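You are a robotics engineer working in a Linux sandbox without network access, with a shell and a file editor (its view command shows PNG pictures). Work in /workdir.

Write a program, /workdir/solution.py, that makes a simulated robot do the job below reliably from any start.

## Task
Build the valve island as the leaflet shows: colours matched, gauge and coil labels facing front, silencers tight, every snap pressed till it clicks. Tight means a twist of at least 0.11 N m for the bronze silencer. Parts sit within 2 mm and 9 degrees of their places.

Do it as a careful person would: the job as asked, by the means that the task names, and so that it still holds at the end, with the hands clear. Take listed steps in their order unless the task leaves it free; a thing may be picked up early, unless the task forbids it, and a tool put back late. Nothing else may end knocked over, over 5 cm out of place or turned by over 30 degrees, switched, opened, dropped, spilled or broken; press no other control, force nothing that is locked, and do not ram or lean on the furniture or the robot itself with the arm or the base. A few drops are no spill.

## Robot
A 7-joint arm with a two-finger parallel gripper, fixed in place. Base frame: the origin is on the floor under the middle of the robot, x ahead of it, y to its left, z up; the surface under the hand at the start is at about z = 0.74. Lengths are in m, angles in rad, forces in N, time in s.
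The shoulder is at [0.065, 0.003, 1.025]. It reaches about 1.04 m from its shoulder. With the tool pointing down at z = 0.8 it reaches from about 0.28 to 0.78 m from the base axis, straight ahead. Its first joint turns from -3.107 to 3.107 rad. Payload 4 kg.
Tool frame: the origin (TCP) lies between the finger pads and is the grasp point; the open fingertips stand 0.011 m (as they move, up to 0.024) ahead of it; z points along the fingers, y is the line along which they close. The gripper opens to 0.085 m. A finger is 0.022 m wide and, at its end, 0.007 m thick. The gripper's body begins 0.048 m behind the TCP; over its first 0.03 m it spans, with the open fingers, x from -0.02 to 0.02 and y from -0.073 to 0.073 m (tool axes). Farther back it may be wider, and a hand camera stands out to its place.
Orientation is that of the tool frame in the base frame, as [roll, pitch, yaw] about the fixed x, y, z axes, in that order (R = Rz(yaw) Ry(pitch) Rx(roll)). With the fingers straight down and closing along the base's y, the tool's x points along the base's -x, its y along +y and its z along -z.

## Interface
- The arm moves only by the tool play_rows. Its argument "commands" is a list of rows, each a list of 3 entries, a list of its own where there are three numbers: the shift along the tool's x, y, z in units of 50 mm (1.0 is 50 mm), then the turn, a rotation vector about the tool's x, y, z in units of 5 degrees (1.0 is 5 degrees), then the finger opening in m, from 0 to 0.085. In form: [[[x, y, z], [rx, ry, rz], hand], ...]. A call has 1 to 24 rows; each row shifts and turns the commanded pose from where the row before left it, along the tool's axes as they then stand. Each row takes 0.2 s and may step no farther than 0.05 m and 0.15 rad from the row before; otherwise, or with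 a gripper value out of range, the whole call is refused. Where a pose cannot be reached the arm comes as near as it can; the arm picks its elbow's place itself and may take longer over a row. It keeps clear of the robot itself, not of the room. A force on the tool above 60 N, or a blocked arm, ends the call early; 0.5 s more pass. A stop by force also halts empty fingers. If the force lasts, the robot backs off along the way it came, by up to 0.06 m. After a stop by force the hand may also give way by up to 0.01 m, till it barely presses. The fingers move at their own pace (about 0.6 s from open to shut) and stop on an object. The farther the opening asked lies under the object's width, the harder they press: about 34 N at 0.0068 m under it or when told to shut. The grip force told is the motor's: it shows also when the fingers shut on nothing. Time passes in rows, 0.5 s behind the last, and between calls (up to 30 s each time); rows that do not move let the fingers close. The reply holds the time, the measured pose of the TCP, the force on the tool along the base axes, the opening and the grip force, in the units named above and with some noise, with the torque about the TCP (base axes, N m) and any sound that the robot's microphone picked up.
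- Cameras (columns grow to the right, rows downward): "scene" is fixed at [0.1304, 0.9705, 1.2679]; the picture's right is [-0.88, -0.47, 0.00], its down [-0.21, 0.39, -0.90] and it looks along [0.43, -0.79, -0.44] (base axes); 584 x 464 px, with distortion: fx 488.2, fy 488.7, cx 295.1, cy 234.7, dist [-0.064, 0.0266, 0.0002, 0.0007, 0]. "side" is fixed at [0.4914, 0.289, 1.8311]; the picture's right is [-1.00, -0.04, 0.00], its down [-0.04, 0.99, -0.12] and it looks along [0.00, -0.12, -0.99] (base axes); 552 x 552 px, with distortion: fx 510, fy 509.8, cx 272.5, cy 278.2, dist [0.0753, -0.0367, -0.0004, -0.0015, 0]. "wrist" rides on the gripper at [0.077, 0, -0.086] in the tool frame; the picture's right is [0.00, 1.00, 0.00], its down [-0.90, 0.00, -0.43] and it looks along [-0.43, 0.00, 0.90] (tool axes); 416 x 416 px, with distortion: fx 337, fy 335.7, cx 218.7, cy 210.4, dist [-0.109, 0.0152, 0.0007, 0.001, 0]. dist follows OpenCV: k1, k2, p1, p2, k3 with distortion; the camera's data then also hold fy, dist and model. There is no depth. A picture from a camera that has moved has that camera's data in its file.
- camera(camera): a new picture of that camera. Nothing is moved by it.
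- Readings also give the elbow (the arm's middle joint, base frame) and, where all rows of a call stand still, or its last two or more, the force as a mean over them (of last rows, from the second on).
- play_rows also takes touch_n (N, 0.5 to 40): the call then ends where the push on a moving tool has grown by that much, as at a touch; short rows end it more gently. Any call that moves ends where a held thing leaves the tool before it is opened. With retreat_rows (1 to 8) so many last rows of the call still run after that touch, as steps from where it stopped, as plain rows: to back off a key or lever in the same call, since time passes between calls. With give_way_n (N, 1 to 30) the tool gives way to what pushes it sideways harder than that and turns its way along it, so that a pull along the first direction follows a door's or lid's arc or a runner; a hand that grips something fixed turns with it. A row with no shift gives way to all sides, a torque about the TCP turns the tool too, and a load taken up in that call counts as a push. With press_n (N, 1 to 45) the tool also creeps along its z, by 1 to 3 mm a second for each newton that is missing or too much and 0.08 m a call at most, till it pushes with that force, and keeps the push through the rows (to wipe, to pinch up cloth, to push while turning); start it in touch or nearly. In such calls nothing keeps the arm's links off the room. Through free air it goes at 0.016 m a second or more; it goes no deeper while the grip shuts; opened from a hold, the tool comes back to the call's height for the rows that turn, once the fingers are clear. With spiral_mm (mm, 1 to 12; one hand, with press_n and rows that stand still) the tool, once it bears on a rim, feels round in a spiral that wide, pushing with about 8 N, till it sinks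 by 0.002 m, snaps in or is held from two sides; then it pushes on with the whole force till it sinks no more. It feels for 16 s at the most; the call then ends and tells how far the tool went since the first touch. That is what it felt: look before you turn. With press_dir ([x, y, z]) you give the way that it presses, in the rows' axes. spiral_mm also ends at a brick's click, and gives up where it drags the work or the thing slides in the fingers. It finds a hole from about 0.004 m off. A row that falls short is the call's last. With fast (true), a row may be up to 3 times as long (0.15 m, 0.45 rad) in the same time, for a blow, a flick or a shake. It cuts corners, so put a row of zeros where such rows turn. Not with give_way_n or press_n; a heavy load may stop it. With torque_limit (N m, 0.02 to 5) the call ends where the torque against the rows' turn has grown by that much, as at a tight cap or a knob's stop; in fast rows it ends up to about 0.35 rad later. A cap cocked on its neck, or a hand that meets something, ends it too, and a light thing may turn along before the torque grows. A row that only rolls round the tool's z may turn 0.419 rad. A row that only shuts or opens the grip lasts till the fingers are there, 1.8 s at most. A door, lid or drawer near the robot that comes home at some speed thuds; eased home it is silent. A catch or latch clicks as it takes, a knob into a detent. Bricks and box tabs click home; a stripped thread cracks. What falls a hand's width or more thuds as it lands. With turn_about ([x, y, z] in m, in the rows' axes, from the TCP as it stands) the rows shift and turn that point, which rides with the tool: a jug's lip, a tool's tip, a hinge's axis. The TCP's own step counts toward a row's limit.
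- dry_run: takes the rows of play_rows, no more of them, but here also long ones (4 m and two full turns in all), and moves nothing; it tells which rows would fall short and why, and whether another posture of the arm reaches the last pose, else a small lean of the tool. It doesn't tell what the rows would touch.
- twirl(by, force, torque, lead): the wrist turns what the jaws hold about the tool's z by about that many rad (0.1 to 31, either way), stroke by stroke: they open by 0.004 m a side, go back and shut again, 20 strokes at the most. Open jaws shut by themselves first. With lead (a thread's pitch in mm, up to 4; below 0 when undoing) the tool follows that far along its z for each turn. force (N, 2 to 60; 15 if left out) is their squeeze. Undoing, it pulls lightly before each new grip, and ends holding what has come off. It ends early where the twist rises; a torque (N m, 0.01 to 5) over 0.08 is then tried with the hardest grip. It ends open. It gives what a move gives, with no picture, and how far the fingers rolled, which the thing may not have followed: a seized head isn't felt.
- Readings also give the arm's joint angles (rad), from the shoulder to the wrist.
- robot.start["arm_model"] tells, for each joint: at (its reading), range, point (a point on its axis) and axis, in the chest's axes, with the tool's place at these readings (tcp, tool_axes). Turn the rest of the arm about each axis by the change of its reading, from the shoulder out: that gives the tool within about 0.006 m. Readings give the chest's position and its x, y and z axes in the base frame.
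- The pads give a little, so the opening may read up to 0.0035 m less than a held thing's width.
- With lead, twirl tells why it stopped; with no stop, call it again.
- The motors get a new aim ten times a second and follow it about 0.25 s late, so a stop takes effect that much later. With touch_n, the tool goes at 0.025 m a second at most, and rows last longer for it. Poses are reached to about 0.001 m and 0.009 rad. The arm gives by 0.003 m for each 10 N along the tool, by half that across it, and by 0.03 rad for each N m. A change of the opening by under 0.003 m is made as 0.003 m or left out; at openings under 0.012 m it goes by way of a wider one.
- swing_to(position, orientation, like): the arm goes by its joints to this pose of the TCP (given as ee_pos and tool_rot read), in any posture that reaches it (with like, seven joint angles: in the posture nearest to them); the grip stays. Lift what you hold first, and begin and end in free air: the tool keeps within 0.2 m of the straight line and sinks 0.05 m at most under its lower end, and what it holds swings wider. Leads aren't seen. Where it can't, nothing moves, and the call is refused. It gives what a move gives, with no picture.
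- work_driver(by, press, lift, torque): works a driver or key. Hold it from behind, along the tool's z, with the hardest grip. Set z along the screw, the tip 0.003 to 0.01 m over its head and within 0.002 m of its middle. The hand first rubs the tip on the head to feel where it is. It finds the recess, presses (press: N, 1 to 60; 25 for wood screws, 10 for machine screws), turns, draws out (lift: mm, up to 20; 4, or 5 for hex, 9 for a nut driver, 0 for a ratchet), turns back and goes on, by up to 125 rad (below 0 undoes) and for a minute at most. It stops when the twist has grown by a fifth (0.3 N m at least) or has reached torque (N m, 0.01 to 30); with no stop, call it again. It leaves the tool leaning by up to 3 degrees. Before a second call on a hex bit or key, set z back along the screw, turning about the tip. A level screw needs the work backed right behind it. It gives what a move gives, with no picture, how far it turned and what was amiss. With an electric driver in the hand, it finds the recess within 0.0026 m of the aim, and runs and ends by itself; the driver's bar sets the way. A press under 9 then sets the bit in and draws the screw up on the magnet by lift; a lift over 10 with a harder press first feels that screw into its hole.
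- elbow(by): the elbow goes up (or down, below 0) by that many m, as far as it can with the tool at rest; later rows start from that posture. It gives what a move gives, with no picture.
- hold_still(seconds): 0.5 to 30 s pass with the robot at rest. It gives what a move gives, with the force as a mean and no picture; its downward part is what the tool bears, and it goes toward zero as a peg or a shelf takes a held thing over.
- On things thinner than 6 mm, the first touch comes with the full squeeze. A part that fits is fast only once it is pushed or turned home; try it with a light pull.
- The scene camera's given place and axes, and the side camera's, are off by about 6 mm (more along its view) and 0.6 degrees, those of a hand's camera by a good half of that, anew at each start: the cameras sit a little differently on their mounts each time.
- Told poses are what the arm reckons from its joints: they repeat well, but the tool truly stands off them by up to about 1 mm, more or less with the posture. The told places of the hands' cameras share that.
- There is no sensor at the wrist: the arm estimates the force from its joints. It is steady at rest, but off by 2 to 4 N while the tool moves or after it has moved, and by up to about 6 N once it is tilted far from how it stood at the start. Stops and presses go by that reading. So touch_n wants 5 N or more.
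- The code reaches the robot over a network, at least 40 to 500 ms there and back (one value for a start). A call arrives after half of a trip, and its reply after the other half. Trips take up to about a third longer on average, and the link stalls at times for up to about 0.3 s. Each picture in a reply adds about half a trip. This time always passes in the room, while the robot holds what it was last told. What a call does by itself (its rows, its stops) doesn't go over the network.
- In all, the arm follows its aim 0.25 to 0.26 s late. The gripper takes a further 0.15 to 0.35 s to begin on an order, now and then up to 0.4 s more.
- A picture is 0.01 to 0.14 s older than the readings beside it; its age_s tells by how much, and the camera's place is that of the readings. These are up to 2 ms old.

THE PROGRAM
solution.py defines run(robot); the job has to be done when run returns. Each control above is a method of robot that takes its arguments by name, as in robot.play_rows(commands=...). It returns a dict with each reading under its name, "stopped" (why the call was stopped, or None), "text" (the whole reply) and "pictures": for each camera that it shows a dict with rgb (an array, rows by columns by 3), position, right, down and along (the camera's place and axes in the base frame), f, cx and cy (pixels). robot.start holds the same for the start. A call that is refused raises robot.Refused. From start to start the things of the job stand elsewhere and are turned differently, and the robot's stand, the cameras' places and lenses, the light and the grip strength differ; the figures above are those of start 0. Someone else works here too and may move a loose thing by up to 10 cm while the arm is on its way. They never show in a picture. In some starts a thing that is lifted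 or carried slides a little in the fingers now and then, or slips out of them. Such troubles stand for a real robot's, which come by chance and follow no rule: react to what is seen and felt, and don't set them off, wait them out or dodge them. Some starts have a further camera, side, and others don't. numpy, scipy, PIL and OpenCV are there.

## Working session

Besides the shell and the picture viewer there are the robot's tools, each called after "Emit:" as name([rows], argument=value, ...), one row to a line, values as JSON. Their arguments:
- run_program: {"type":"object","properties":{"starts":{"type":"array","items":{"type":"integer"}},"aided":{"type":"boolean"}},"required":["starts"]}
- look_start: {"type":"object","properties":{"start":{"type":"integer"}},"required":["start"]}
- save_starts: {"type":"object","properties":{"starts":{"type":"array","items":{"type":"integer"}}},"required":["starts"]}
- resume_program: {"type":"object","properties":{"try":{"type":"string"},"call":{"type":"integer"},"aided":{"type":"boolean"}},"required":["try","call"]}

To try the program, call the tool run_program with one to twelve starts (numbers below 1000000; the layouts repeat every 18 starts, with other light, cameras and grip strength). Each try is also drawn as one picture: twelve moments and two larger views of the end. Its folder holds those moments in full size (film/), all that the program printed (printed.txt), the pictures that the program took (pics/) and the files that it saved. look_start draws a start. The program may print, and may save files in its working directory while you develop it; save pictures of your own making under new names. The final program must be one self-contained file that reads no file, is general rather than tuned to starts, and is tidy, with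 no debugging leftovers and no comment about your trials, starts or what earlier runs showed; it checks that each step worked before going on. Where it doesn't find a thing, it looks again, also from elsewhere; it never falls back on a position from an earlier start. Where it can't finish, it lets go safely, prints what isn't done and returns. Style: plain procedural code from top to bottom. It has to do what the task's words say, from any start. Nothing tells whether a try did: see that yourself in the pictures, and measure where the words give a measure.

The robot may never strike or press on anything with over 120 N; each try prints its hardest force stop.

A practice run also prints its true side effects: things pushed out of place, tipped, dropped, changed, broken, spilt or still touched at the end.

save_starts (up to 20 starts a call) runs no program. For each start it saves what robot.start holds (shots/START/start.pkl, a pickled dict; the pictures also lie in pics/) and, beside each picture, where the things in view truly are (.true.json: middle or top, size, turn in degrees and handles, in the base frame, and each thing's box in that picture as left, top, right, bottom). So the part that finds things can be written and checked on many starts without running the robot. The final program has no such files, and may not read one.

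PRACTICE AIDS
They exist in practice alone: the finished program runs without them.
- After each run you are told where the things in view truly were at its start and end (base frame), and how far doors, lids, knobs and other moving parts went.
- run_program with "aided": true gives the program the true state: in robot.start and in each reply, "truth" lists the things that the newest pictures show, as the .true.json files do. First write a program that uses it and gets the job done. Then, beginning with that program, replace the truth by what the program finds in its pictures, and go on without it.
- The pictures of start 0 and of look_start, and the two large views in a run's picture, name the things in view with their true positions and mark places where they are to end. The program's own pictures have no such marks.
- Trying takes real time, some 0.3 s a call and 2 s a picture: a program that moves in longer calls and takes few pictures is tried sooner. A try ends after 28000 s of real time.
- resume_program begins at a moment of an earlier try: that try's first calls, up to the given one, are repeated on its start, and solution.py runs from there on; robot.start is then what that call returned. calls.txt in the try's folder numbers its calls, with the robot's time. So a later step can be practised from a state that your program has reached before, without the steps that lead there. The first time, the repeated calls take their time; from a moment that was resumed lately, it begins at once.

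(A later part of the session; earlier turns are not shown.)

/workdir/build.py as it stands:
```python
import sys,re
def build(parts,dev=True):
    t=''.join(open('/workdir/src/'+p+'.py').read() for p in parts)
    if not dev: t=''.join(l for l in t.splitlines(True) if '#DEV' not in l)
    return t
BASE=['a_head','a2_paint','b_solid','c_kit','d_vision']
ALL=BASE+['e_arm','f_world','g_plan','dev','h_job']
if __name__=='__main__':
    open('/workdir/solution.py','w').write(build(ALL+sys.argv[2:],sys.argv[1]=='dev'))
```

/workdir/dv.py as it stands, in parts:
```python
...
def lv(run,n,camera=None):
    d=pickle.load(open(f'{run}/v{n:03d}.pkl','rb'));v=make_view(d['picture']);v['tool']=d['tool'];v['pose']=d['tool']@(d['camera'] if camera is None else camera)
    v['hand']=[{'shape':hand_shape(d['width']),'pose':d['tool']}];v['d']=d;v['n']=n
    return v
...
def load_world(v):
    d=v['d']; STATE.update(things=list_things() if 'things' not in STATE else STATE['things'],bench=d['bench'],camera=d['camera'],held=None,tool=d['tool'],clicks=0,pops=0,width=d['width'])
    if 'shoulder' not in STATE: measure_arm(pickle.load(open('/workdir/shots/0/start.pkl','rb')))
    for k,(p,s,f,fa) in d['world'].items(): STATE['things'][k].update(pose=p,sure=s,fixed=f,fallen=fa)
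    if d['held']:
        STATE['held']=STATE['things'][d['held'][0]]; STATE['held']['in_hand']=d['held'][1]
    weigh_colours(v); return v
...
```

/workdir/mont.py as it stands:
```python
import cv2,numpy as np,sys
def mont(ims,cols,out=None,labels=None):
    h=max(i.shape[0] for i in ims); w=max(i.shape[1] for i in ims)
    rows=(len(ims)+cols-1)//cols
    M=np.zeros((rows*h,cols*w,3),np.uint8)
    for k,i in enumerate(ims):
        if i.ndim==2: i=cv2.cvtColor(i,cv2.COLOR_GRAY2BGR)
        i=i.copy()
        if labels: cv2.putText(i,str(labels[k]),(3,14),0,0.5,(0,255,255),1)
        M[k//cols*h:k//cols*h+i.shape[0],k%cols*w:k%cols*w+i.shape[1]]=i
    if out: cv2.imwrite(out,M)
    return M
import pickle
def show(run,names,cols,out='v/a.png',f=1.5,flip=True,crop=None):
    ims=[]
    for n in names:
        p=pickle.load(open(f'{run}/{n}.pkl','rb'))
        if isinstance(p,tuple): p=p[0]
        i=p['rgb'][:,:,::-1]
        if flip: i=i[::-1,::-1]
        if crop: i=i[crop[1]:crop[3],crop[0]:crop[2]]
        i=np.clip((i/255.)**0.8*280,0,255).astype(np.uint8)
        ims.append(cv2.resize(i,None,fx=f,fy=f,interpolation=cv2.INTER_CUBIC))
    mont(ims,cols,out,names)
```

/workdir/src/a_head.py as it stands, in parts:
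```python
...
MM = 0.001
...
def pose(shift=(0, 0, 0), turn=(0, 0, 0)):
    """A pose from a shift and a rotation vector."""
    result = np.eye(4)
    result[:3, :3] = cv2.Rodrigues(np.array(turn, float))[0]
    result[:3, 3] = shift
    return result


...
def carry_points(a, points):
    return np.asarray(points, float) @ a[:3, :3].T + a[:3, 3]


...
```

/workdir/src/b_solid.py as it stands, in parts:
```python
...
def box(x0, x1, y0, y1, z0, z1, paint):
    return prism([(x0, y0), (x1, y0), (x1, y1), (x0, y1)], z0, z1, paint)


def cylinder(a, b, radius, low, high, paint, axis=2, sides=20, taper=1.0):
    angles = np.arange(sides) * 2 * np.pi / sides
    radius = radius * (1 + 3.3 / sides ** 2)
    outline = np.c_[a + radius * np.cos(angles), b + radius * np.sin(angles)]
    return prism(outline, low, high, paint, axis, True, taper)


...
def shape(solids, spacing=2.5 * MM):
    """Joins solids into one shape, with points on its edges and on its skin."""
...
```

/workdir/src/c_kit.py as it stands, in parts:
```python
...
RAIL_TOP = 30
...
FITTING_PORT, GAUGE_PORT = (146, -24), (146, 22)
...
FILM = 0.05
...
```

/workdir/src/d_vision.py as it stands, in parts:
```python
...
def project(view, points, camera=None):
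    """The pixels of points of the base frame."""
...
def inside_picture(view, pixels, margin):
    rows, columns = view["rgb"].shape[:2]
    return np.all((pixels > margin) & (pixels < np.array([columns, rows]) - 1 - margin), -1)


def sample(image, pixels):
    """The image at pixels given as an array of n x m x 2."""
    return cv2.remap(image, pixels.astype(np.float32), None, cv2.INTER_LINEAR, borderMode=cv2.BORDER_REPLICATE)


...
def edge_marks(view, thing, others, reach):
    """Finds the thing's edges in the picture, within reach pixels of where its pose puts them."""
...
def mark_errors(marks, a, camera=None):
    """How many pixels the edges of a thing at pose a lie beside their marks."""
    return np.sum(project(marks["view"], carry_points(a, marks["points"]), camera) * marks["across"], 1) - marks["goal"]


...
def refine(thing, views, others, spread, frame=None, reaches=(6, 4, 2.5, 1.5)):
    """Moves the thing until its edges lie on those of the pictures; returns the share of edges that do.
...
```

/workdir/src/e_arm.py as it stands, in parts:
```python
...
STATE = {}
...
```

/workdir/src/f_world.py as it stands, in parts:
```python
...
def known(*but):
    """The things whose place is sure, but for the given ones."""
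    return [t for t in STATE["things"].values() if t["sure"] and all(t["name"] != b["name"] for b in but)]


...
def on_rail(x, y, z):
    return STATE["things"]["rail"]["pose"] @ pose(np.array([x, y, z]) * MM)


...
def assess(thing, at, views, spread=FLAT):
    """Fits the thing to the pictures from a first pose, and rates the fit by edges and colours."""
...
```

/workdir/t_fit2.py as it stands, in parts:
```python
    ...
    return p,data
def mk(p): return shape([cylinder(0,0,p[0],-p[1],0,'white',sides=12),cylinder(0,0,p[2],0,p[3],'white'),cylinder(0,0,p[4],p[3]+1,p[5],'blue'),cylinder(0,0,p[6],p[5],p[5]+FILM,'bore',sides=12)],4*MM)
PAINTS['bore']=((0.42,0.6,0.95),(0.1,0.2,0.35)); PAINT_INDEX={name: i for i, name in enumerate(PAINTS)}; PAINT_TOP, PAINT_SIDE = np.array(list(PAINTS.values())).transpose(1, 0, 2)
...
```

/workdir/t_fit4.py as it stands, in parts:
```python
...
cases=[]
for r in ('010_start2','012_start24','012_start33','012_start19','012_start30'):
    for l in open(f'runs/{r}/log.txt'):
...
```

View /workdir/v/a.png

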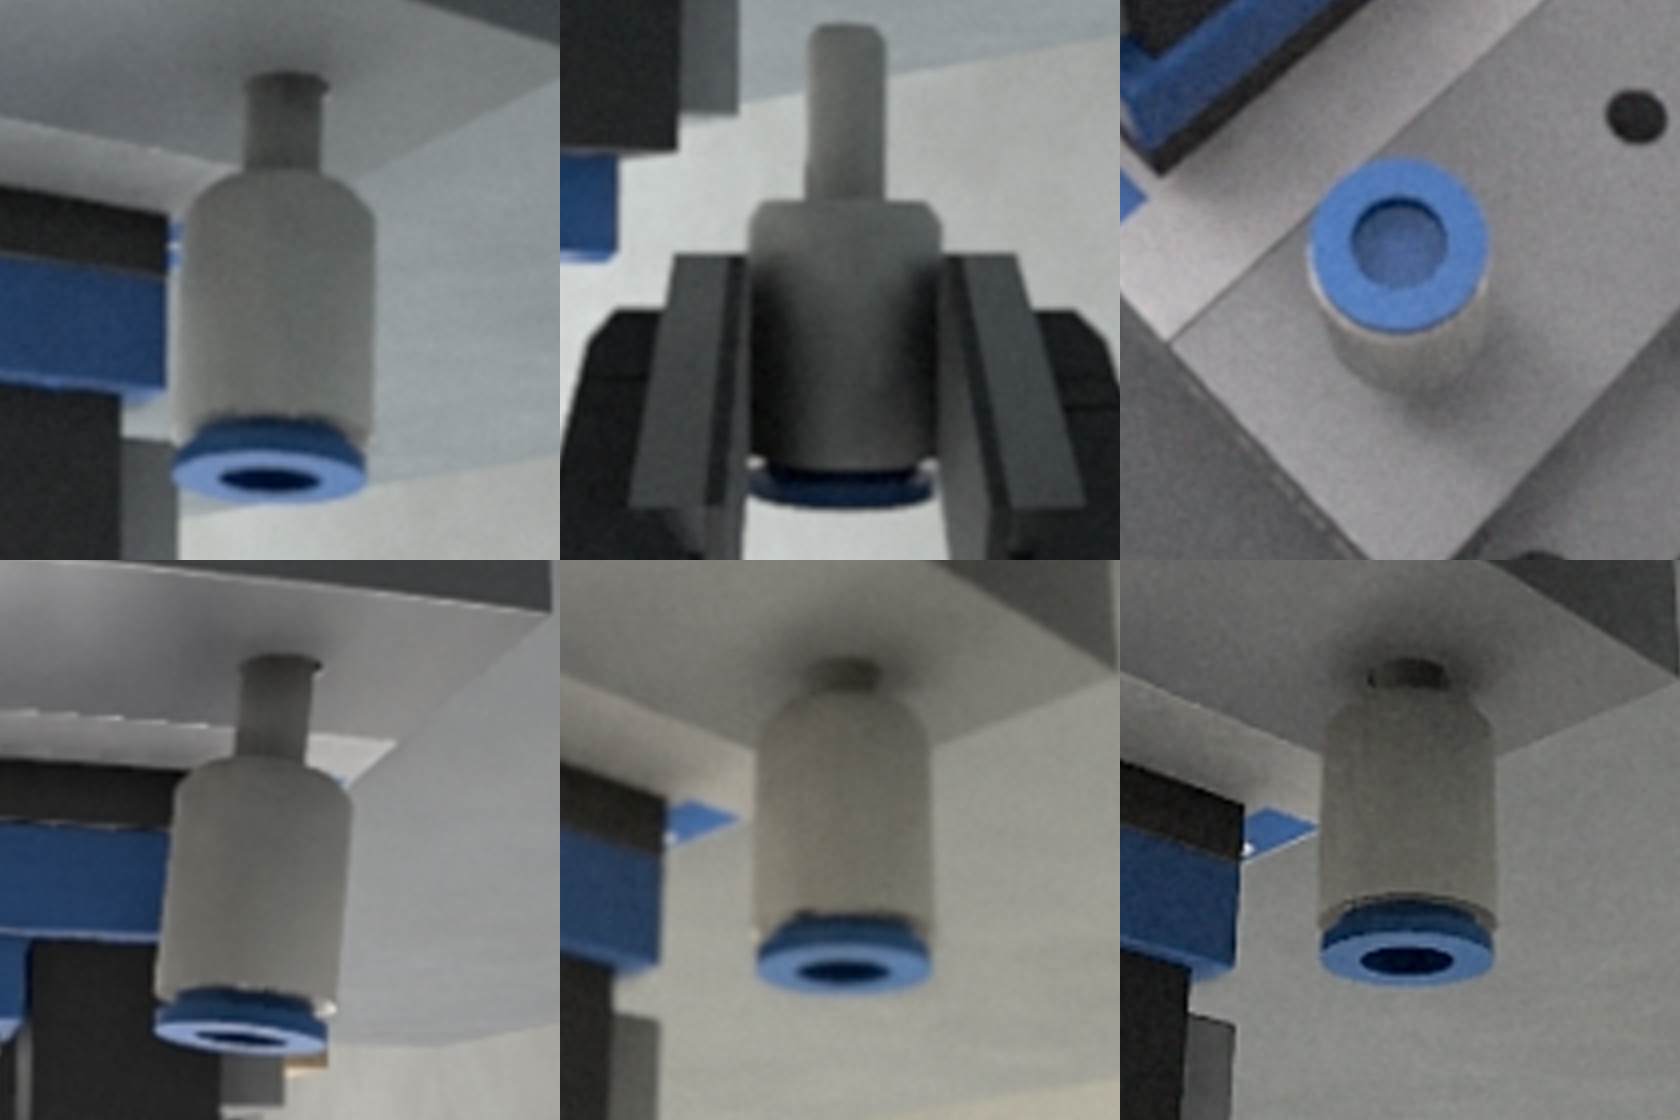

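```bash
cd /workdir && cat > /tmp/t18.py <<'E'
exec(open('/workdir/dv.py').read())
ims=[]
for run,n in [('012_start30',16),('010_start2',16),('012_start30',27),('012_start24',26)]:
    v=load_world(lv('/workdir/runs/'+run,n)); best=None
    for t in known():
        if t['kind']=='coil':
            q=carry_points(t['pose'],[0,-0.0228,0.014]); w=v['pose'][:3,3]-q; f=-(t['pose'][:3,1]@w)/(w@w)
            if inside_picture(v,project(v,q),20) and (best is None or f>best[0]): best=(f,t)
    t=assess(best[1],best[1]['pose'],[v]); print(t['merit'])
    x,z=np.meshgrid(np.arange(-120,121)/10,np.arange(120,-121,-1)/10+14)
    im=sample(v['d']['picture']['rgb'],project(v,carry_points(t['pose'],np.stack([x,0*x-22.8,z],-1)*MM)))
    ims.append(cv2.resize(cv2.normalize(im,None,0,255,cv2.NORM_MINMAX),None,fx=2,fy=2))
mont(ims,4,'v/a.png')
E
python /tmp/t18.py; cat > /tmp/t19.py <<'E'
exec(open('t_fit2.py').read().split("def mk(p)")[0])
def mk(p): return shape([cylinder(0, 0, 4, -17, 0, "brass", sides=12), box(-7, 7, -7, 7, 0, 12, "brass"),
                  cylinder(0, p[0], p[1], -p[2], p[3], "black", axis=1, sides=28),
                  cylinder(0, p[0], 18, -p[2], -p[2] - FILM, "dial", axis=1, sides=24)], 3 * MM)
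import scipy.linalg
def fit2(cases):
    p=np.array([31,19.8,11.8,11.8]); 
    data=[]
    for run,n,mode in cases:
        v=load_world(lv('runs/'+run,n)); t=dict(STATE['things']['gauge'])
        if mode=='seat': t['pose']=on_rail(*GAUGE_PORT,RAIL_TOP); r=dict(STATE['things']['rail']); refine(r,[v],known(r),[1*MM]*2+[1e-5]*4,reaches=(4,2.5,1.5)); t['pose']=r['pose']@pose(np.array([*GAUGE_PORT,RAIL_TOP])*MM)
        data.append((v,t,[dict(o) for o in known(t)]))
    for it in range(4):
        s=mk(p); ss=[mk(p+0.02*e) for e in np.eye(len(p))]; J=[];E=[];W=[]
        for v,t,o in data:
            t['shape']=s; m=edge_marks(v,t,o,3); e=mark_errors(m,t['pose']); E.append(e); W.append(m['weight'])
            J.append(np.stack([(mark_errors(dict(m,points=q['edge'][m['index']]),t['pose'])-e)/0.02 if len(q['edge'])==len(s['edge']) else 0*e for q in ss],1))
        A=np.vstack(J); e=np.concatenate(E); w=np.concatenate(W)/(1+e**2)
        p+=-np.linalg.solve(A.T@(A*w[:,None])+np.eye(4),A.T@(w*e)); print(p)
fit2([('014_start39',n,'seat') for n in (69,70,71,72,85,86)]+[('014_start47',71,'seat'),('014_start33',75,'seat'),('012_start24',80,'seat'),('012_start30',75,'seat')])
E
python /tmp/t19.py
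```

```text
1.8554129853358035
1.7971926156672853
1.8126562566371698
1.7962861906417964
[30.8744 19.7145 11.8899 11.7724]
[30.8328 19.6507 11.9335 11.7775]
[30.8224 19.6096 11.9546 11.7914]
[30.8238 19.5869 11.9648 11.8002]
```

View /workdir/v/a.png

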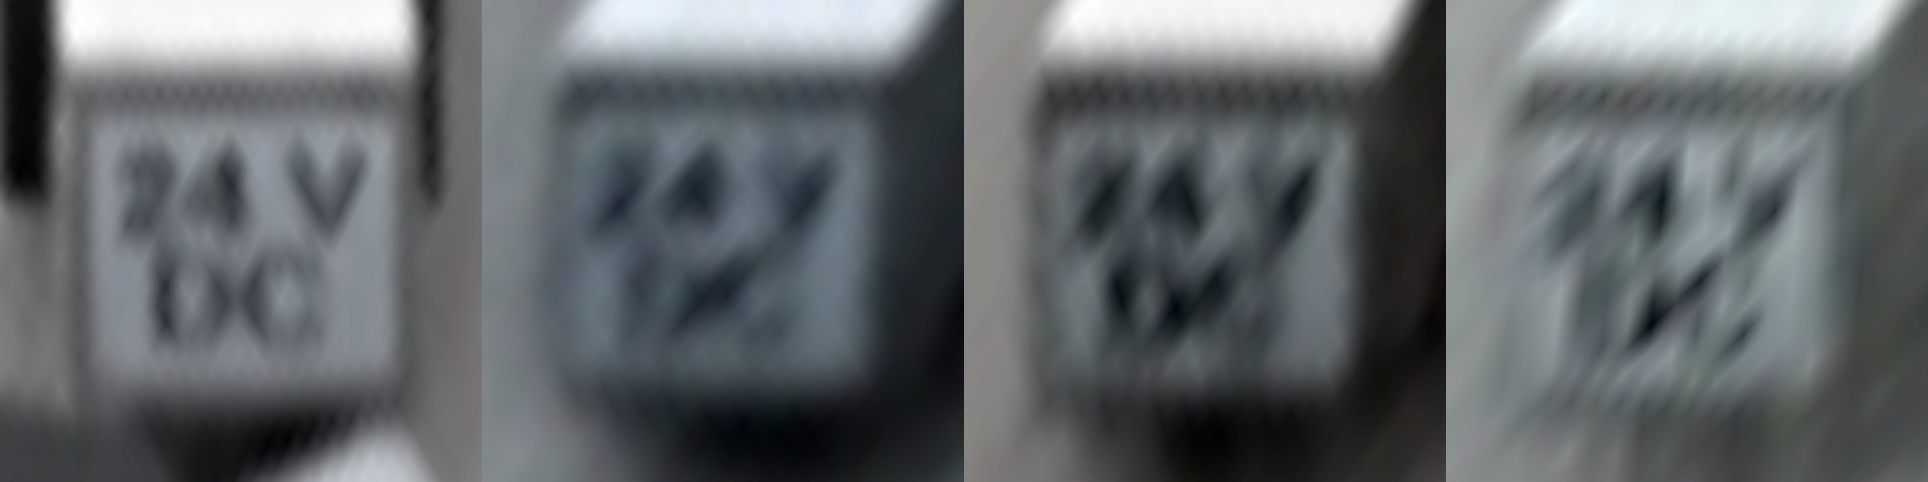

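```bash
cd /workdir && ls && cat build.py && wc -l src/*.py && cat src/a_head.py src/a2_paint.py src/b_solid.py
```

```text
body.py
build.py
cal9.pkl
camlib.py
dv.py
geom.py
lg.sh
lib0.py
lib1.py
m1.py
m2.py
m3.py
mont.py
pics
runs
shots
solution.py
src
start0
t_det.py
t_fall.py
t_fit.py
t_fit2.py
t_fit3.py
t_fit4.py
t_grip.py
t_grip2.py
t_grip3.py
t_p2.py
t_paint.py
t_plan.py
v
import sys,re
def build(parts,dev=True):
    t=''.join(open('/workdir/src/'+p+'.py').read() for p in parts)
    if not dev: t=''.join(l for l in t.splitlines(True) if '#DEV' not in l)
    return t
BASE=['a_head','a2_paint','b_solid','c_kit','d_vision']
ALL=BASE+['e_arm','f_world','g_plan','dev','h_job']
if __name__=='__main__':
    open('/workdir/solution.py','w').write(build(ALL+sys.argv[2:],sys.argv[1]=='dev'))
   25 src/a2_paint.py
   60 src/a_head.py
  111 src/b_solid.py
  115 src/c_kit.py
  145 src/d_vision.py
   30 src/dev.py
  155 src/e_arm.py
  431 src/f_world.py
  209 src/g_plan.py
  428 src/h_job.py
   97 src/x_exp.py
   17 src/x_res.py
   30 src/x_run.py
 1853 total
"""Builds the valve island of the leaflet, guided by the hand camera and by touch.

Poses are 4 x 4 matrices in the base frame. Shapes are written in mm, all else is in m.
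A part's own frame has x to the right, y to the back and z up, as the part sits on the rail.
"""
from itertools import product

import cv2
import numpy as np
from scipy.spatial.transform import Rotation

MM = 0.001
DEG = np.pi / 180
UP = np.array([0.0, 0.0, 1.0])


# ---------------------------------------------------------------- poses

def pose(shift=(0, 0, 0), turn=(0, 0, 0)):
    """A pose from a shift and a rotation vector."""
    result = np.eye(4)
    result[:3, :3] = cv2.Rodrigues(np.array(turn, float))[0]
    result[:3, 3] = shift
    return result


def inverse(a):
    result = np.eye(4)
    result[:3, :3] = a[:3, :3].T
    result[:3, 3] = -a[:3, :3].T @ a[:3, 3]
    return result


def carry_points(a, points):
    return np.asarray(points, float) @ a[:3, :3].T + a[:3, 3]


def turn_of(a):
    return Rotation.from_matrix(a[:3, :3]).as_rotvec()


def placed(a, position):
    """The pose with its turn kept, at another position."""
    result = a.copy()
    result[:3, 3] = position
    return result


def raised(a, height):
    return placed(a, a[:3, 3] + height * UP)


def wrapped(angle):
    return (angle + np.pi) % (2 * np.pi) - np.pi


def unit(v):
    return v / np.maximum(np.linalg.norm(v, axis=-1, keepdims=True), 1e-12)


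# ---------------------------------------------------------------- paints

# Red, green and blue relative to the bench top, of a face that looks up and of one that looks sideways.
PAINTS = {
    "bench": ((1.0, 1.0, 1.0), (1.0, 1.0, 1.0)),
    "black": ((0.58, 0.56, 0.55), (0.23, 0.22, 0.22)),
    "hole": ((0.12, 0.12, 0.12), (0.1, 0.1, 0.1)),
    "gasket": ((0.64, 0.62, 0.62), (0.4, 0.4, 0.4)),
    "red": ((1.65, 0.55, 0.5), (0.77, 0.24, 0.22)),
    "yellow": ((1.94, 1.56, 0.51), (0.83, 0.64, 0.17)),
    "green": ((0.56, 1.2, 0.72), (0.22, 0.52, 0.31)),
    "blue": ((0.57, 0.92, 1.5), (0.22, 0.41, 0.72)),
    "navy": ((0.42, 0.6, 0.95), (0.12, 0.22, 0.38)),
    "white": ((1.8, 1.73, 1.65), (0.95, 0.92, 0.88)),
    "dial": ((1.8, 1.73, 1.65), (1.29, 1.25, 1.19)),
    "alloy": ((1.79, 1.75, 1.74), (0.66, 0.65, 0.64)),
    "grey": ((1.3, 1.28, 1.27), (0.56, 0.55, 0.55)),
    "steel": ((1.35, 1.33, 1.3), (0.8, 0.8, 0.78)),
    "bronze": ((1.28, 0.94, 0.55), (0.89, 0.65, 0.37)),
    "brass": ((1.7, 1.3, 0.55), (1.2, 0.92, 0.4)),
}
PAINT_INDEX = {name: i for i, name in enumerate(PAINTS)}
PAINT_TOP, PAINT_SIDE = np.array(list(PAINTS.values())).transpose(1, 0, 2)


# ---------------------------------------------------------------- solids

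def prism(outline, low, high, paint, axis=2, smooth=False, taper=1.0):
    """A convex outline drawn out along z (axis 2), y (axis 1) or x (axis 0)."""
    outline = np.array(outline, float)
    n = len(outline)
    top = outline.mean(0) + taper * (outline - outline.mean(0))
    corners = np.vstack([np.insert(outline, axis, low, axis=1), np.insert(top, axis, high, axis=1)]) * MM
    faces = [[i, (i + 1) % n, n + (i + 1) % n, n + i] for i in range(n)]
    faces += [list(range(n)), list(range(n, 2 * n))]
    first, second, third = (corners[[face[k] for face in faces]] for k in range(3))
    normals = unit(np.cross(second - first, third - first))
    normals *= np.sign(np.sum(normals * (first - corners.mean(0)), 1))[:, None]
    edges = [(n + i, n + (i + 1) % n, i, n + 1, False) for i in range(n)]
    if abs(high - low) > 0.3:
        edges += [(i, (i + 1) % n, i, n, False) for i in range(n)]
        edges += [(i, n + i, (i - 1) % n, i, smooth) for i in range(n)]
    return {"corners": corners, "faces": faces, "normals": normals, "offsets": np.sum(normals * first, 1),
            "edges": edges, "paint": paint, "flat": abs(high - low) <= 0.3}


def box(x0, x1, y0, y1, z0, z1, paint):
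    return prism([(x0, y0), (x1, y0), (x1, y1), (x0, y1)], z0, z1, paint)


def cylinder(a, b, radius, low, high, paint, axis=2, sides=20, taper=1.0):
    angles = np.arange(sides) * 2 * np.pi / sides
    radius = radius * (1 + 3.3 / sides ** 2)
    outline = np.c_[a + radius * np.cos(angles), b + radius * np.sin(angles)]
    return prism(outline, low, high, paint, axis, True, taper)


def face_samples(corners, spacing):
    """Points spread over a convex face, and the area that each stands for."""
    area = np.linalg.norm(np.cross(corners, np.roll(corners, -1, 0)).sum(0)) / 2
    if len(corners) == 4:
        a, b = (max(1, round(np.linalg.norm(corners[k] - corners[0]) / spacing)) for k in (1, 3))
        u, v = (g.reshape(-1, 1) for g in np.meshgrid((np.arange(a) + 0.5) / a, (np.arange(b) + 0.5) / b))
        points = (1 - v) * ((1 - u) * corners[0] + u * corners[1]) + v * ((1 - u) * corners[3] + u * corners[2])
    else:
        k = np.arange(max(3, round(area / spacing ** 2)))
        around = k * 0.618034 % 1 * len(corners)
        i = around.astype(int)
        rim = corners[i] + (around - i)[:, None] * (corners[(i + 1) % len(corners)] - corners[i])
        points = corners.mean(0) + np.sqrt((k + 0.5) / len(k))[:, None] * (rim - corners.mean(0))
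    return points, area / len(points)


def shape(solids, spacing=2.5 * MM):
    """Joins solids into one shape, with points on its edges and on its skin."""
    s = {"solids": solids,
         "normals": np.vstack([q["normals"] for q in solids]),
         "offsets": np.concatenate([q["offsets"] for q in solids]),
         "first": np.cumsum([0] + [len(q["offsets"]) for q in solids[:-1]]),
         "paint": np.array([PAINT_INDEX[q["paint"]] for q in solids]),
         "corners": np.vstack([q["corners"] for q in solids])}
    s["low"], s["high"] = s["corners"].min(0), s["corners"].max(0)
    s["middle"] = (s["low"] + s["high"]) / 2
    s["radius"] = np.linalg.norm(s["corners"] - s["middle"], axis=1).max()
    edge, skin = [], []
    for q in solids:
        for i, j, a, b, smooth in q["edges"]:
            step = q["corners"][j] - q["corners"][i]
            length = np.linalg.norm(step)
            n = max(1, round(length / spacing))
            edge += [[*(q["corners"][i] + step * (k + 0.5) / n), *(step / length), *q["normals"][a],
                      *q["normals"][b], smooth, length / n] for k in range(n)]
        for face, normal in zip(q["faces"], q["normals"]):
            points, area = face_samples(q["corners"][face], spacing)
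            skin += [[*p, *normal, area, PAINT_INDEX[q["paint"]]] for p in points]
    edge, skin = np.array(edge), np.array(skin)
    skin = skin[(skin[:, 6] > 0.1 * MM ** 2) & (distance_to(s, skin[:, :3] + 0.03 * MM * skin[:, 3:6]) > 0)]
    s.update(edge=edge[:, :3], edge_along=edge[:, 3:6], edge_left=edge[:, 6:9], edge_right=edge[:, 9:12],
             edge_smooth=edge[:, 12] > 0, edge_length=edge[:, 13],
             skin=skin[:, :3], skin_normal=skin[:, 3:6], skin_area=skin[:, 6], skin_paint=skin[:, 7].astype(int))
    return s


def distance_to(s, points):
    """A lower bound of the distance of points, in the shape's frame, from the shape; below 0 inside it."""
    return np.maximum.reduceat(points @ s["normals"].T - s["offsets"], s["first"], axis=1).min(1)


def cast(things, origin, rays):
    """Follows unit rays from a point: the distance, paint and normal of what each meets first."""
    depth = np.full(len(rays), np.inf)
    paint = np.zeros(len(rays), int)
    normal = np.tile(UP, (len(rays), 1))
    for thing in things:
        s, turn = thing["shape"], thing["pose"][:3, :3]
        start, local = (origin - thing["pose"][:3, 3]) @ turn, rays @ turn
        towards = s["middle"] - start
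        near = np.flatnonzero(towards @ towards - np.maximum(local @ towards, 0) ** 2 < s["radius"] ** 2)
        if len(near) == 0:
            continue
        slope = local[near] @ s["normals"].T
        slope[np.abs(slope) < 1e-9] = 1e-9
        cross = (s["offsets"] - s["normals"] @ start) / slope
        entries = np.where(slope < 0, cross, -np.inf)
        entry = np.maximum.reduceat(entries, s["first"], axis=1)
        leave = np.minimum.reduceat(np.where(slope > 0, cross, np.inf), s["first"], axis=1)
        entry[(entry > leave) | (entry < 0)] = np.inf
        solid, first_hit = entry.argmin(1), entry.min(1)
        nearer = first_hit < depth[near]
        face = (entries[nearer] == first_hit[nearer, None]).argmax(1)
        hit = near[nearer]
        depth[hit], paint[hit] = first_hit[nearer], s["paint"][solid[nearer]]
        normal[hit] = 0 if thing.get("shadowed") else s["normals"][face] @ turn.T
    return depth, paint, normal
```

```bash
cd /workdir && cat src/c_kit.py
```

```text
# ---------------------------------------------------------------- the kit

STATIONS = {"red": -92, "yellow": -46, "green": 0, "black": 46, "blue": 92}
COLOURS = ["red", "yellow", "green", "blue"]
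RAIL_TOP = 30
EXHAUST_PORTS = [(-146, 24), (-146, -22)]
FITTING_PORT, GAUGE_PORT = (146, -24), (146, 22)
POST_Y, DECK, POST_TOP, COIL_HEIGHT = -14, 24, 59, 28
HOLDER_TOP, HOLDER_HOLES = 24, (-30, 30)
FILM = 0.05


def rail_shape():
    top = RAIL_TOP
    solids = [box(-124, 124, -46, 46, 0, top, "alloy")]
    for side in (-1, 1):
        solids += [box(124 * side, 168 * side, -46, 46, 0, top, "grey"),
                   box(168 * side, 188 * side, -46, 46, 0, 8, "grey")]
        solids += [cylinder(178 * side, y, 5.9, 8, 13, "black", sides=12) for y in (-32, 32)]
    solids += [cylinder(x, y, 6.6, top, top + FILM, "hole", sides=12) for x, y in EXHAUST_PORTS]
    solids += [cylinder(x, y, 4.3, top, top + FILM, "hole", sides=12) for x, y in (FITTING_PORT, GAUGE_PORT)]
    for colour, x in STATIONS.items():
        gasket = [(12.8, 12), (10, 14.8), (-10, 14.8), (-12.8, 12), (-12.8, -12), (-10, -14.8), (10, -14.8), (12.8, -12)]
        solids += [prism(np.add(gasket, (x, 0)), top, top + FILM, "gasket"),
                   box(x - 14.9, x + 14.9, -44.1, -34.7, top, top + FILM, colour),
                   prism([(x - 16.8, 7.5), (x + 16.8, 7.5), (x + 16.8, 25), (x - 16.8, 25)], -46, -46 - FILM, colour, 1),
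                   cylinder(x, -22, 3, top, top + 7, "steel", sides=8),
                   cylinder(x, 22, 4.1, top, top + 6, "steel", sides=8)]
    return shape(solids, 5 * MM)


def valve_shape(colour):
    return shape([box(-13.9, 13.9, -31.9, 31.9, 0, 8.5, "black"), box(-13.9, 13.9, -31.9, 31.9, 8.5, DECK, colour),
                  box(-13.9, 13.9, 0, 31.9, DECK, 35.5, colour),
                  cylinder(0, 8.5, 6, 35.5, 38, "white", sides=12), cylinder(0, 23.5, 6, 35.5, 38, "white", sides=12),
                  cylinder(0, POST_Y, 4, DECK, POST_TOP - 2, "steel", sides=12),
                  cylinder(0, POST_Y, 4, POST_TOP - 2, POST_TOP, "steel", sides=12, taper=0.7),
                  prism([(-11.5, 12), (11.5, 12), (11.5, 20), (-11.5, 20)], -31.9, -31.9 - FILM, "white", 1)], 3 * MM)


def plate_shape():
    return shape([box(-14, 14, -31.9, 31.9, 0, 17, "black"), box(-12.2, 12.2, -6.2, 6.2, 17, 17 + FILM, "white")], 3 * MM)


def coil_shape():
    return shape([box(-12, 12, -12.9, 12.9, 0, COIL_HEIGHT, "black"), box(-9, 9, -22.8, -12.9, 5, 23, "grey"),
                  cylinder(0, 0, 4.9, COIL_HEIGHT, COIL_HEIGHT + FILM, "hole", sides=12),
                  cylinder(0, 0, 4.9, 0, -FILM, "hole", sides=12)])


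def cap_shape(colour):
    return shape([cylinder(0, 0, 8.5, 0, 11.9, colour), cylinder(0, 0, 8.5, 11.9, 13.8, colour, taper=0.85),
                  cylinder(0, 0, 4.2, 0, -FILM, "hole", sides=12)], 2 * MM)


def silencer_shape():
    return shape([cylinder(0, 0, 6.3, -8, 0, "brass", sides=12), cylinder(0, 0, 10.1, 0, 10, "brass"),
                  cylinder(0, 0, 10, 10, 38.4, "bronze"), cylinder(0, 0, 10, 38.4, 41.7, "bronze", taper=0.85)])


def gauge_shape():
    return shape([cylinder(0, 0, 4, -17, 0, "brass", sides=12), box(-7, 7, -7, 7, 0, 12, "brass"),
                  cylinder(0, 31, 19.8, -11.8, 11.8, "black", axis=1, sides=28),
                  cylinder(0, 31, 18, -11.8, -11.8 - FILM, "dial", axis=1, sides=24)], 3 * MM)


def fitting_shape():
    return shape([cylinder(0, 0, 3.7, -16.8, 0, "white", sides=12), cylinder(0, 0, 9.25, 0, 24, "white"),
                  cylinder(0, 0, 8.9, 24, 28, "blue"), cylinder(0, 0, 4.9, 28, 28 + FILM, "navy", sides=12)])


def holder_shape():
    holes = [cylinder(x, 0, 4.6, HOLDER_TOP, HOLDER_TOP + FILM, "hole", sides=12) for x in HOLDER_HOLES]
    return shape([box(-55, 55, -20, 20, 0, HOLDER_TOP, "white")] + holes, 5 * MM)


def leaflet_shape():
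    strip = np.array([(0, 3), (14.85, 28.7), (18.35, 25.7), (3.5, 0)])
    return shape([prism(strip + (14.85 * k, 25.7 * k), -210, 210, "white", axis=0) for k in range(10)], 20 * MM)


# ---------------------------------------------------------------- the hand

FULL_OPENING = 0.085
HAND_SHAPES = {}


def tip_reach(opening):
    """How far the fingertips stand ahead of the TCP; they swing on links of 57.5 mm."""
    return np.sqrt(0.0575 ** 2 - (opening / 2 - 0.0055) ** 2) - 0.033


def hand_shape(opening):
    """Fingers, linkage, body and camera in the tool frame."""
    key = round(opening / MM * 2)
    if key not in HAND_SHAPES:
        gap, tip = key / 4, tip_reach(key / 2 * MM) / MM
        knee_y, knee_z = np.interp(gap, [0, 14, 42.5], [60, 66, 74]), np.interp(gap, [0, 14, 42.5], [-62, -70, -86])
        solids = [box(-20, 20, -25, 25, -100, -48, "black"), box(-20, 20, -42, 42, -100, -66, "black"),
                  box(-54, -30, -21, 21, -128, -82, "black"), cylinder(0, 0, 40, -150, -100, "black", sides=10),
                  cylinder(0, 0, 47, -290, -150, "black", sides=10), box(30, 80, -46, 46, -185, -150, "black"),
                  prism([(63, -93), (87, -80), (100, -103), (76, -116)], -15, 15, "black", axis=1)]
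        for side in (-1, 1):
            for half, outline in [(11, [(gap, tip), (gap + 7.3, tip), (gap + 7.3, tip - 38), (gap, tip - 38)]),
                                  (8, [(gap + 7.3, tip - 6), (gap + 13, tip - 7), (gap + 14.5, tip - 38), (gap + 7.3, tip - 38)]),
                                  (14, [(gap + 14, tip - 37), (gap + 28, tip - 44), (knee_y + 1, knee_z), (knee_y - 14, knee_z - 6)]),
                                  (18, [(gap + 2, tip - 42), (gap + 8, tip - 36), (gap + 16, tip - 42), (20, -78), (7, -72)])]:
                solids.append(prism(np.multiply(outline, (side, 1)), -half, half, "black", axis=0))
        s = shape(solids, 7 * MM)
        s["points"] = np.vstack([s["skin"], s["edge"], s["corners"]])
        s["points"] = s["points"][(s["points"][:, 2] > -0.13) | (np.arange(len(s["points"])) % 4 == 0)]
        HAND_SHAPES[key] = s
    return HAND_SHAPES[key]
```

```bash
cd /workdir && cat src/d_vision.py
```

```text
# ---------------------------------------------------------------- pictures

def make_view(picture):
    """A picture with its lens and the camera's told pose."""
    told = np.eye(4)
    told[:3, :3] = Rotation.from_matrix(np.array([picture[k] for k in ("right", "down", "along")]).T).as_matrix()
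    told[:3, 3] = picture["position"]
    lens = np.array([[picture["f"], 0, picture["cx"]], [0, picture.get("fy", picture["f"]), picture["cy"]], [0, 0, 1]])
    rgb = cv2.GaussianBlur(np.asarray(picture["rgb"], np.float32), (0, 0), 0.7)
    return {"rgb": rgb, "colour": rgb / np.median(rgb[::4, ::4], (0, 1)), "lens": lens, "told": told, "pose": told,
            "dist": np.array(picture.get("dist", [0] * 5), float), "hand": []}


def project(view, points, camera=None):
    """The pixels of points of the base frame."""
    camera = view["pose"] if camera is None else camera
    local = (points - camera[:3, 3]) @ camera[:3, :3]
    depth = np.maximum(local[..., 2], 1e-3)
    x, y = np.clip(local[..., 0] / depth, -1.3, 1.3), np.clip(local[..., 1] / depth, -1.3, 1.3)
    k1, k2, p1, p2, k3 = view["dist"]
    r2 = np.minimum(x * x + y * y, 1.3)
    radial = 1 + r2 * (k1 + r2 * (k2 + r2 * k3))
    u = x * radial + 2 * p1 * x * y + p2 * (r2 + 2 * x * x)
    v = y * radial + p1 * (r2 + 2 * y * y) + 2 * p2 * x * y
    lens = view["lens"]
    return np.stack([lens[0, 0] * u + lens[0, 2], lens[1, 1] * v + lens[1, 2]], -1)


def rays_of(view, pixels):
    flat = cv2.undistortPointsIter(np.array(pixels, float).reshape(-1, 1, 2), view["lens"], view["dist"], None, None,
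                                   (cv2.TERM_CRITERIA_COUNT, 12, 0)).reshape(-1, 2)
    return unit(np.c_[flat, np.ones(len(flat))]) @ view["pose"][:3, :3].T


def on_level(view, pixels, height):
    """Where the rays of pixels meet a level plane."""
    rays, eye = rays_of(view, pixels), view["pose"][:3, 3]
    return eye + rays * ((height - eye[2]) / np.minimum(rays[:, 2], -0.05))[:, None]


def inside_picture(view, pixels, margin):
    rows, columns = view["rgb"].shape[:2]
    return np.all((pixels > margin) & (pixels < np.array([columns, rows]) - 1 - margin), -1)


def sample(image, pixels):
    """The image at pixels given as an array of n x m x 2."""
    return cv2.remap(image, pixels.astype(np.float32), None, cv2.INTER_LINEAR, borderMode=cv2.BORDER_REPLICATE)


def shaded(paint, normal):
    """The colour, relative to the bench top, that a face of this paint and normal should have."""
    up = np.clip(normal[..., 2:], 0, 1)
    return PAINT_SIDE[paint] + up * (PAINT_TOP[paint] - PAINT_SIDE[paint])


def edge_marks(view, thing, others, reach):
    """Finds the thing's edges in the picture, within reach pixels of where its pose puts them."""
    s, a, eye = thing["shape"], thing["pose"], view["pose"][:3, 3]
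    towards = carry_points(inverse(a), eye) - s["edge"]
    left, right = np.sum(towards * s["edge_left"], 1) > 0, np.sum(towards * s["edge_right"], 1) > 0
    points = carry_points(a, s["edge"])
    pixels = project(view, points)
    index = np.flatnonzero(np.where(s["edge_smooth"], left != right, left | right) & inside_picture(view, pixels, 4))
    if len(index) == 0:
        return None
    points, pixels = points[index], pixels[index]
    along = (project(view, points + 0.1 * MM * s["edge_along"][index] @ a[:3, :3].T) - pixels) / (0.1 * MM)
    across = unit(along)[:, ::-1] * [-1, 1]
    rays = np.vstack([unit(points - eye), rays_of(view, pixels - across), rays_of(view, pixels + across)])
    depth, paint, normal = cast([thing] + others + view["hand"], eye, rays)
    colour = shaded(paint, normal).reshape(3, -1, 3)
    step = colour[2] - colour[1]
    contrast = np.linalg.norm(step, axis=1)
    keep = (depth[:len(index)] > np.linalg.norm(points - eye, axis=1) - 0.3 * MM) & (contrast > 0.12)
    for shift in (-2.5, 2.5):
        keep &= cast(view["hand"], eye, rays_of(view, pixels + shift * across))[0] > np.linalg.norm(points - eye, axis=1)
    if not keep.any():
        return None
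    length = (np.linalg.norm(along, axis=1) * s["edge_length"][index])[keep]
    index, pixels, across, step, contrast = index[keep], pixels[keep], across[keep], step[keep], contrast[keep]
    offsets = np.arange(-reach - 1.5, reach + 1.6, 0.5)
    line = pixels[:, None] + offsets[None, :, None] * across[:, None]
    aside = (across[:, ::-1] * [1, -1] * np.minimum(length / 3, 1.5)[:, None])[:, None]
    profile = sum(sample(view["colour"], line + k * aside) for k in (-1, 0, 1)) / 3
    profile = np.einsum("nmc,nc->nm", profile, step / contrast[:, None])
    slope, offsets = (profile[:, 4:] - profile[:, :-4]) / 2, offsets[2:-2]
    inner = slope[:, 1:-1]
    peak = (inner >= slope[:, :-2]) & (inner > slope[:, 2:]) & (inner > np.maximum(0.015, 0.05 * contrast)[:, None])
    merit = np.sqrt(np.clip(inner / (0.25 * contrast[:, None]), 0, 1)) * np.exp(-0.5 * (offsets[1:-1] / reach) ** 2)
    best = (merit * peak).argmax(1) + 1
    rows = np.arange(len(best))
    found = peak[rows, best - 1]
    before, here, after = slope[rows, best - 1], slope[rows, best], slope[rows, best + 1]
    offset = offsets[best] + 0.25 * (before - after) / np.minimum(before - 2 * here + after, -1e-6)
    offset = np.where(found, offset, 0)
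    share = np.minimum(length, 6) / 6
    return {"view": view, "index": index, "points": s["edge"][index], "across": across, "offset": offset,
            "goal": np.sum(pixels * across, 1) + offset, "found": found, "share": share * np.minimum(contrast / 0.5, 1),
            "weight": found * share * np.clip(here / 0.08, 0, 1) ** 2}


def mark_errors(marks, a, camera=None):
    """How many pixels the edges of a thing at pose a lie beside their marks."""
    return np.sum(project(marks["view"], carry_points(a, marks["points"]), camera) * marks["across"], 1) - marks["goal"]


def settle(errors, weight, spread, start, tolerance):
    """Robust least squares: parameters that are drawn to 0 with their spread and make the errors small."""
    x = start.copy()
    probes = np.eye(len(x)) * 1e-5
    base = errors(x)
    slopes = np.stack([(errors(x + p) - base) / 1e-5 for p in probes], 1)
    change = np.zeros(len(x))
    for width in (3 * tolerance, 2 * tolerance, tolerance, tolerance, tolerance):
        miss = base + slopes @ change
        w = weight / (1 + (miss / width) ** 2) ** 2 / 0.7 ** 2
        change = -np.linalg.solve(slopes.T @ (slopes * w[:, None]) + np.diag(spread ** -2.0),
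                                  slopes.T @ (w * base) + x / spread ** 2)
    return x + change


def refine(thing, views, others, spread, frame=None, reaches=(6, 4, 2.5, 1.5)):
    """Moves the thing until its edges lie on those of the pictures; returns the share of edges that do.

    spread tells how far it may shift along and turn about the axes of frame."""
    first = thing["pose"]
    frame = placed(np.eye(4) if frame is None else frame, carry_points(first, thing["shape"]["middle"]))
    within = inverse(frame) @ first
    x, agreement = np.zeros(6), 0.0
    for reach in reaches:
        marks = [m for m in (edge_marks(v, thing, others, reach) for v in views) if m]
        if not marks:
            return 0.0

        def errors(y):
            return np.concatenate([mark_errors(m, frame @ pose(y[:3], y[3:]) @ within) for m in marks])

        weight, share, found = (np.concatenate([m[k] for m in marks]) for k in ("weight", "share", "found"))
        x = settle(errors, weight, np.array(spread), x, max(0.8, reach / 3))
        thing["pose"] = frame @ pose(x[:3], x[3:]) @ within
        agreement = np.sum(share * (found & (np.abs(errors(x)) < 1.0))) / np.sum(share)
    return agreement
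```

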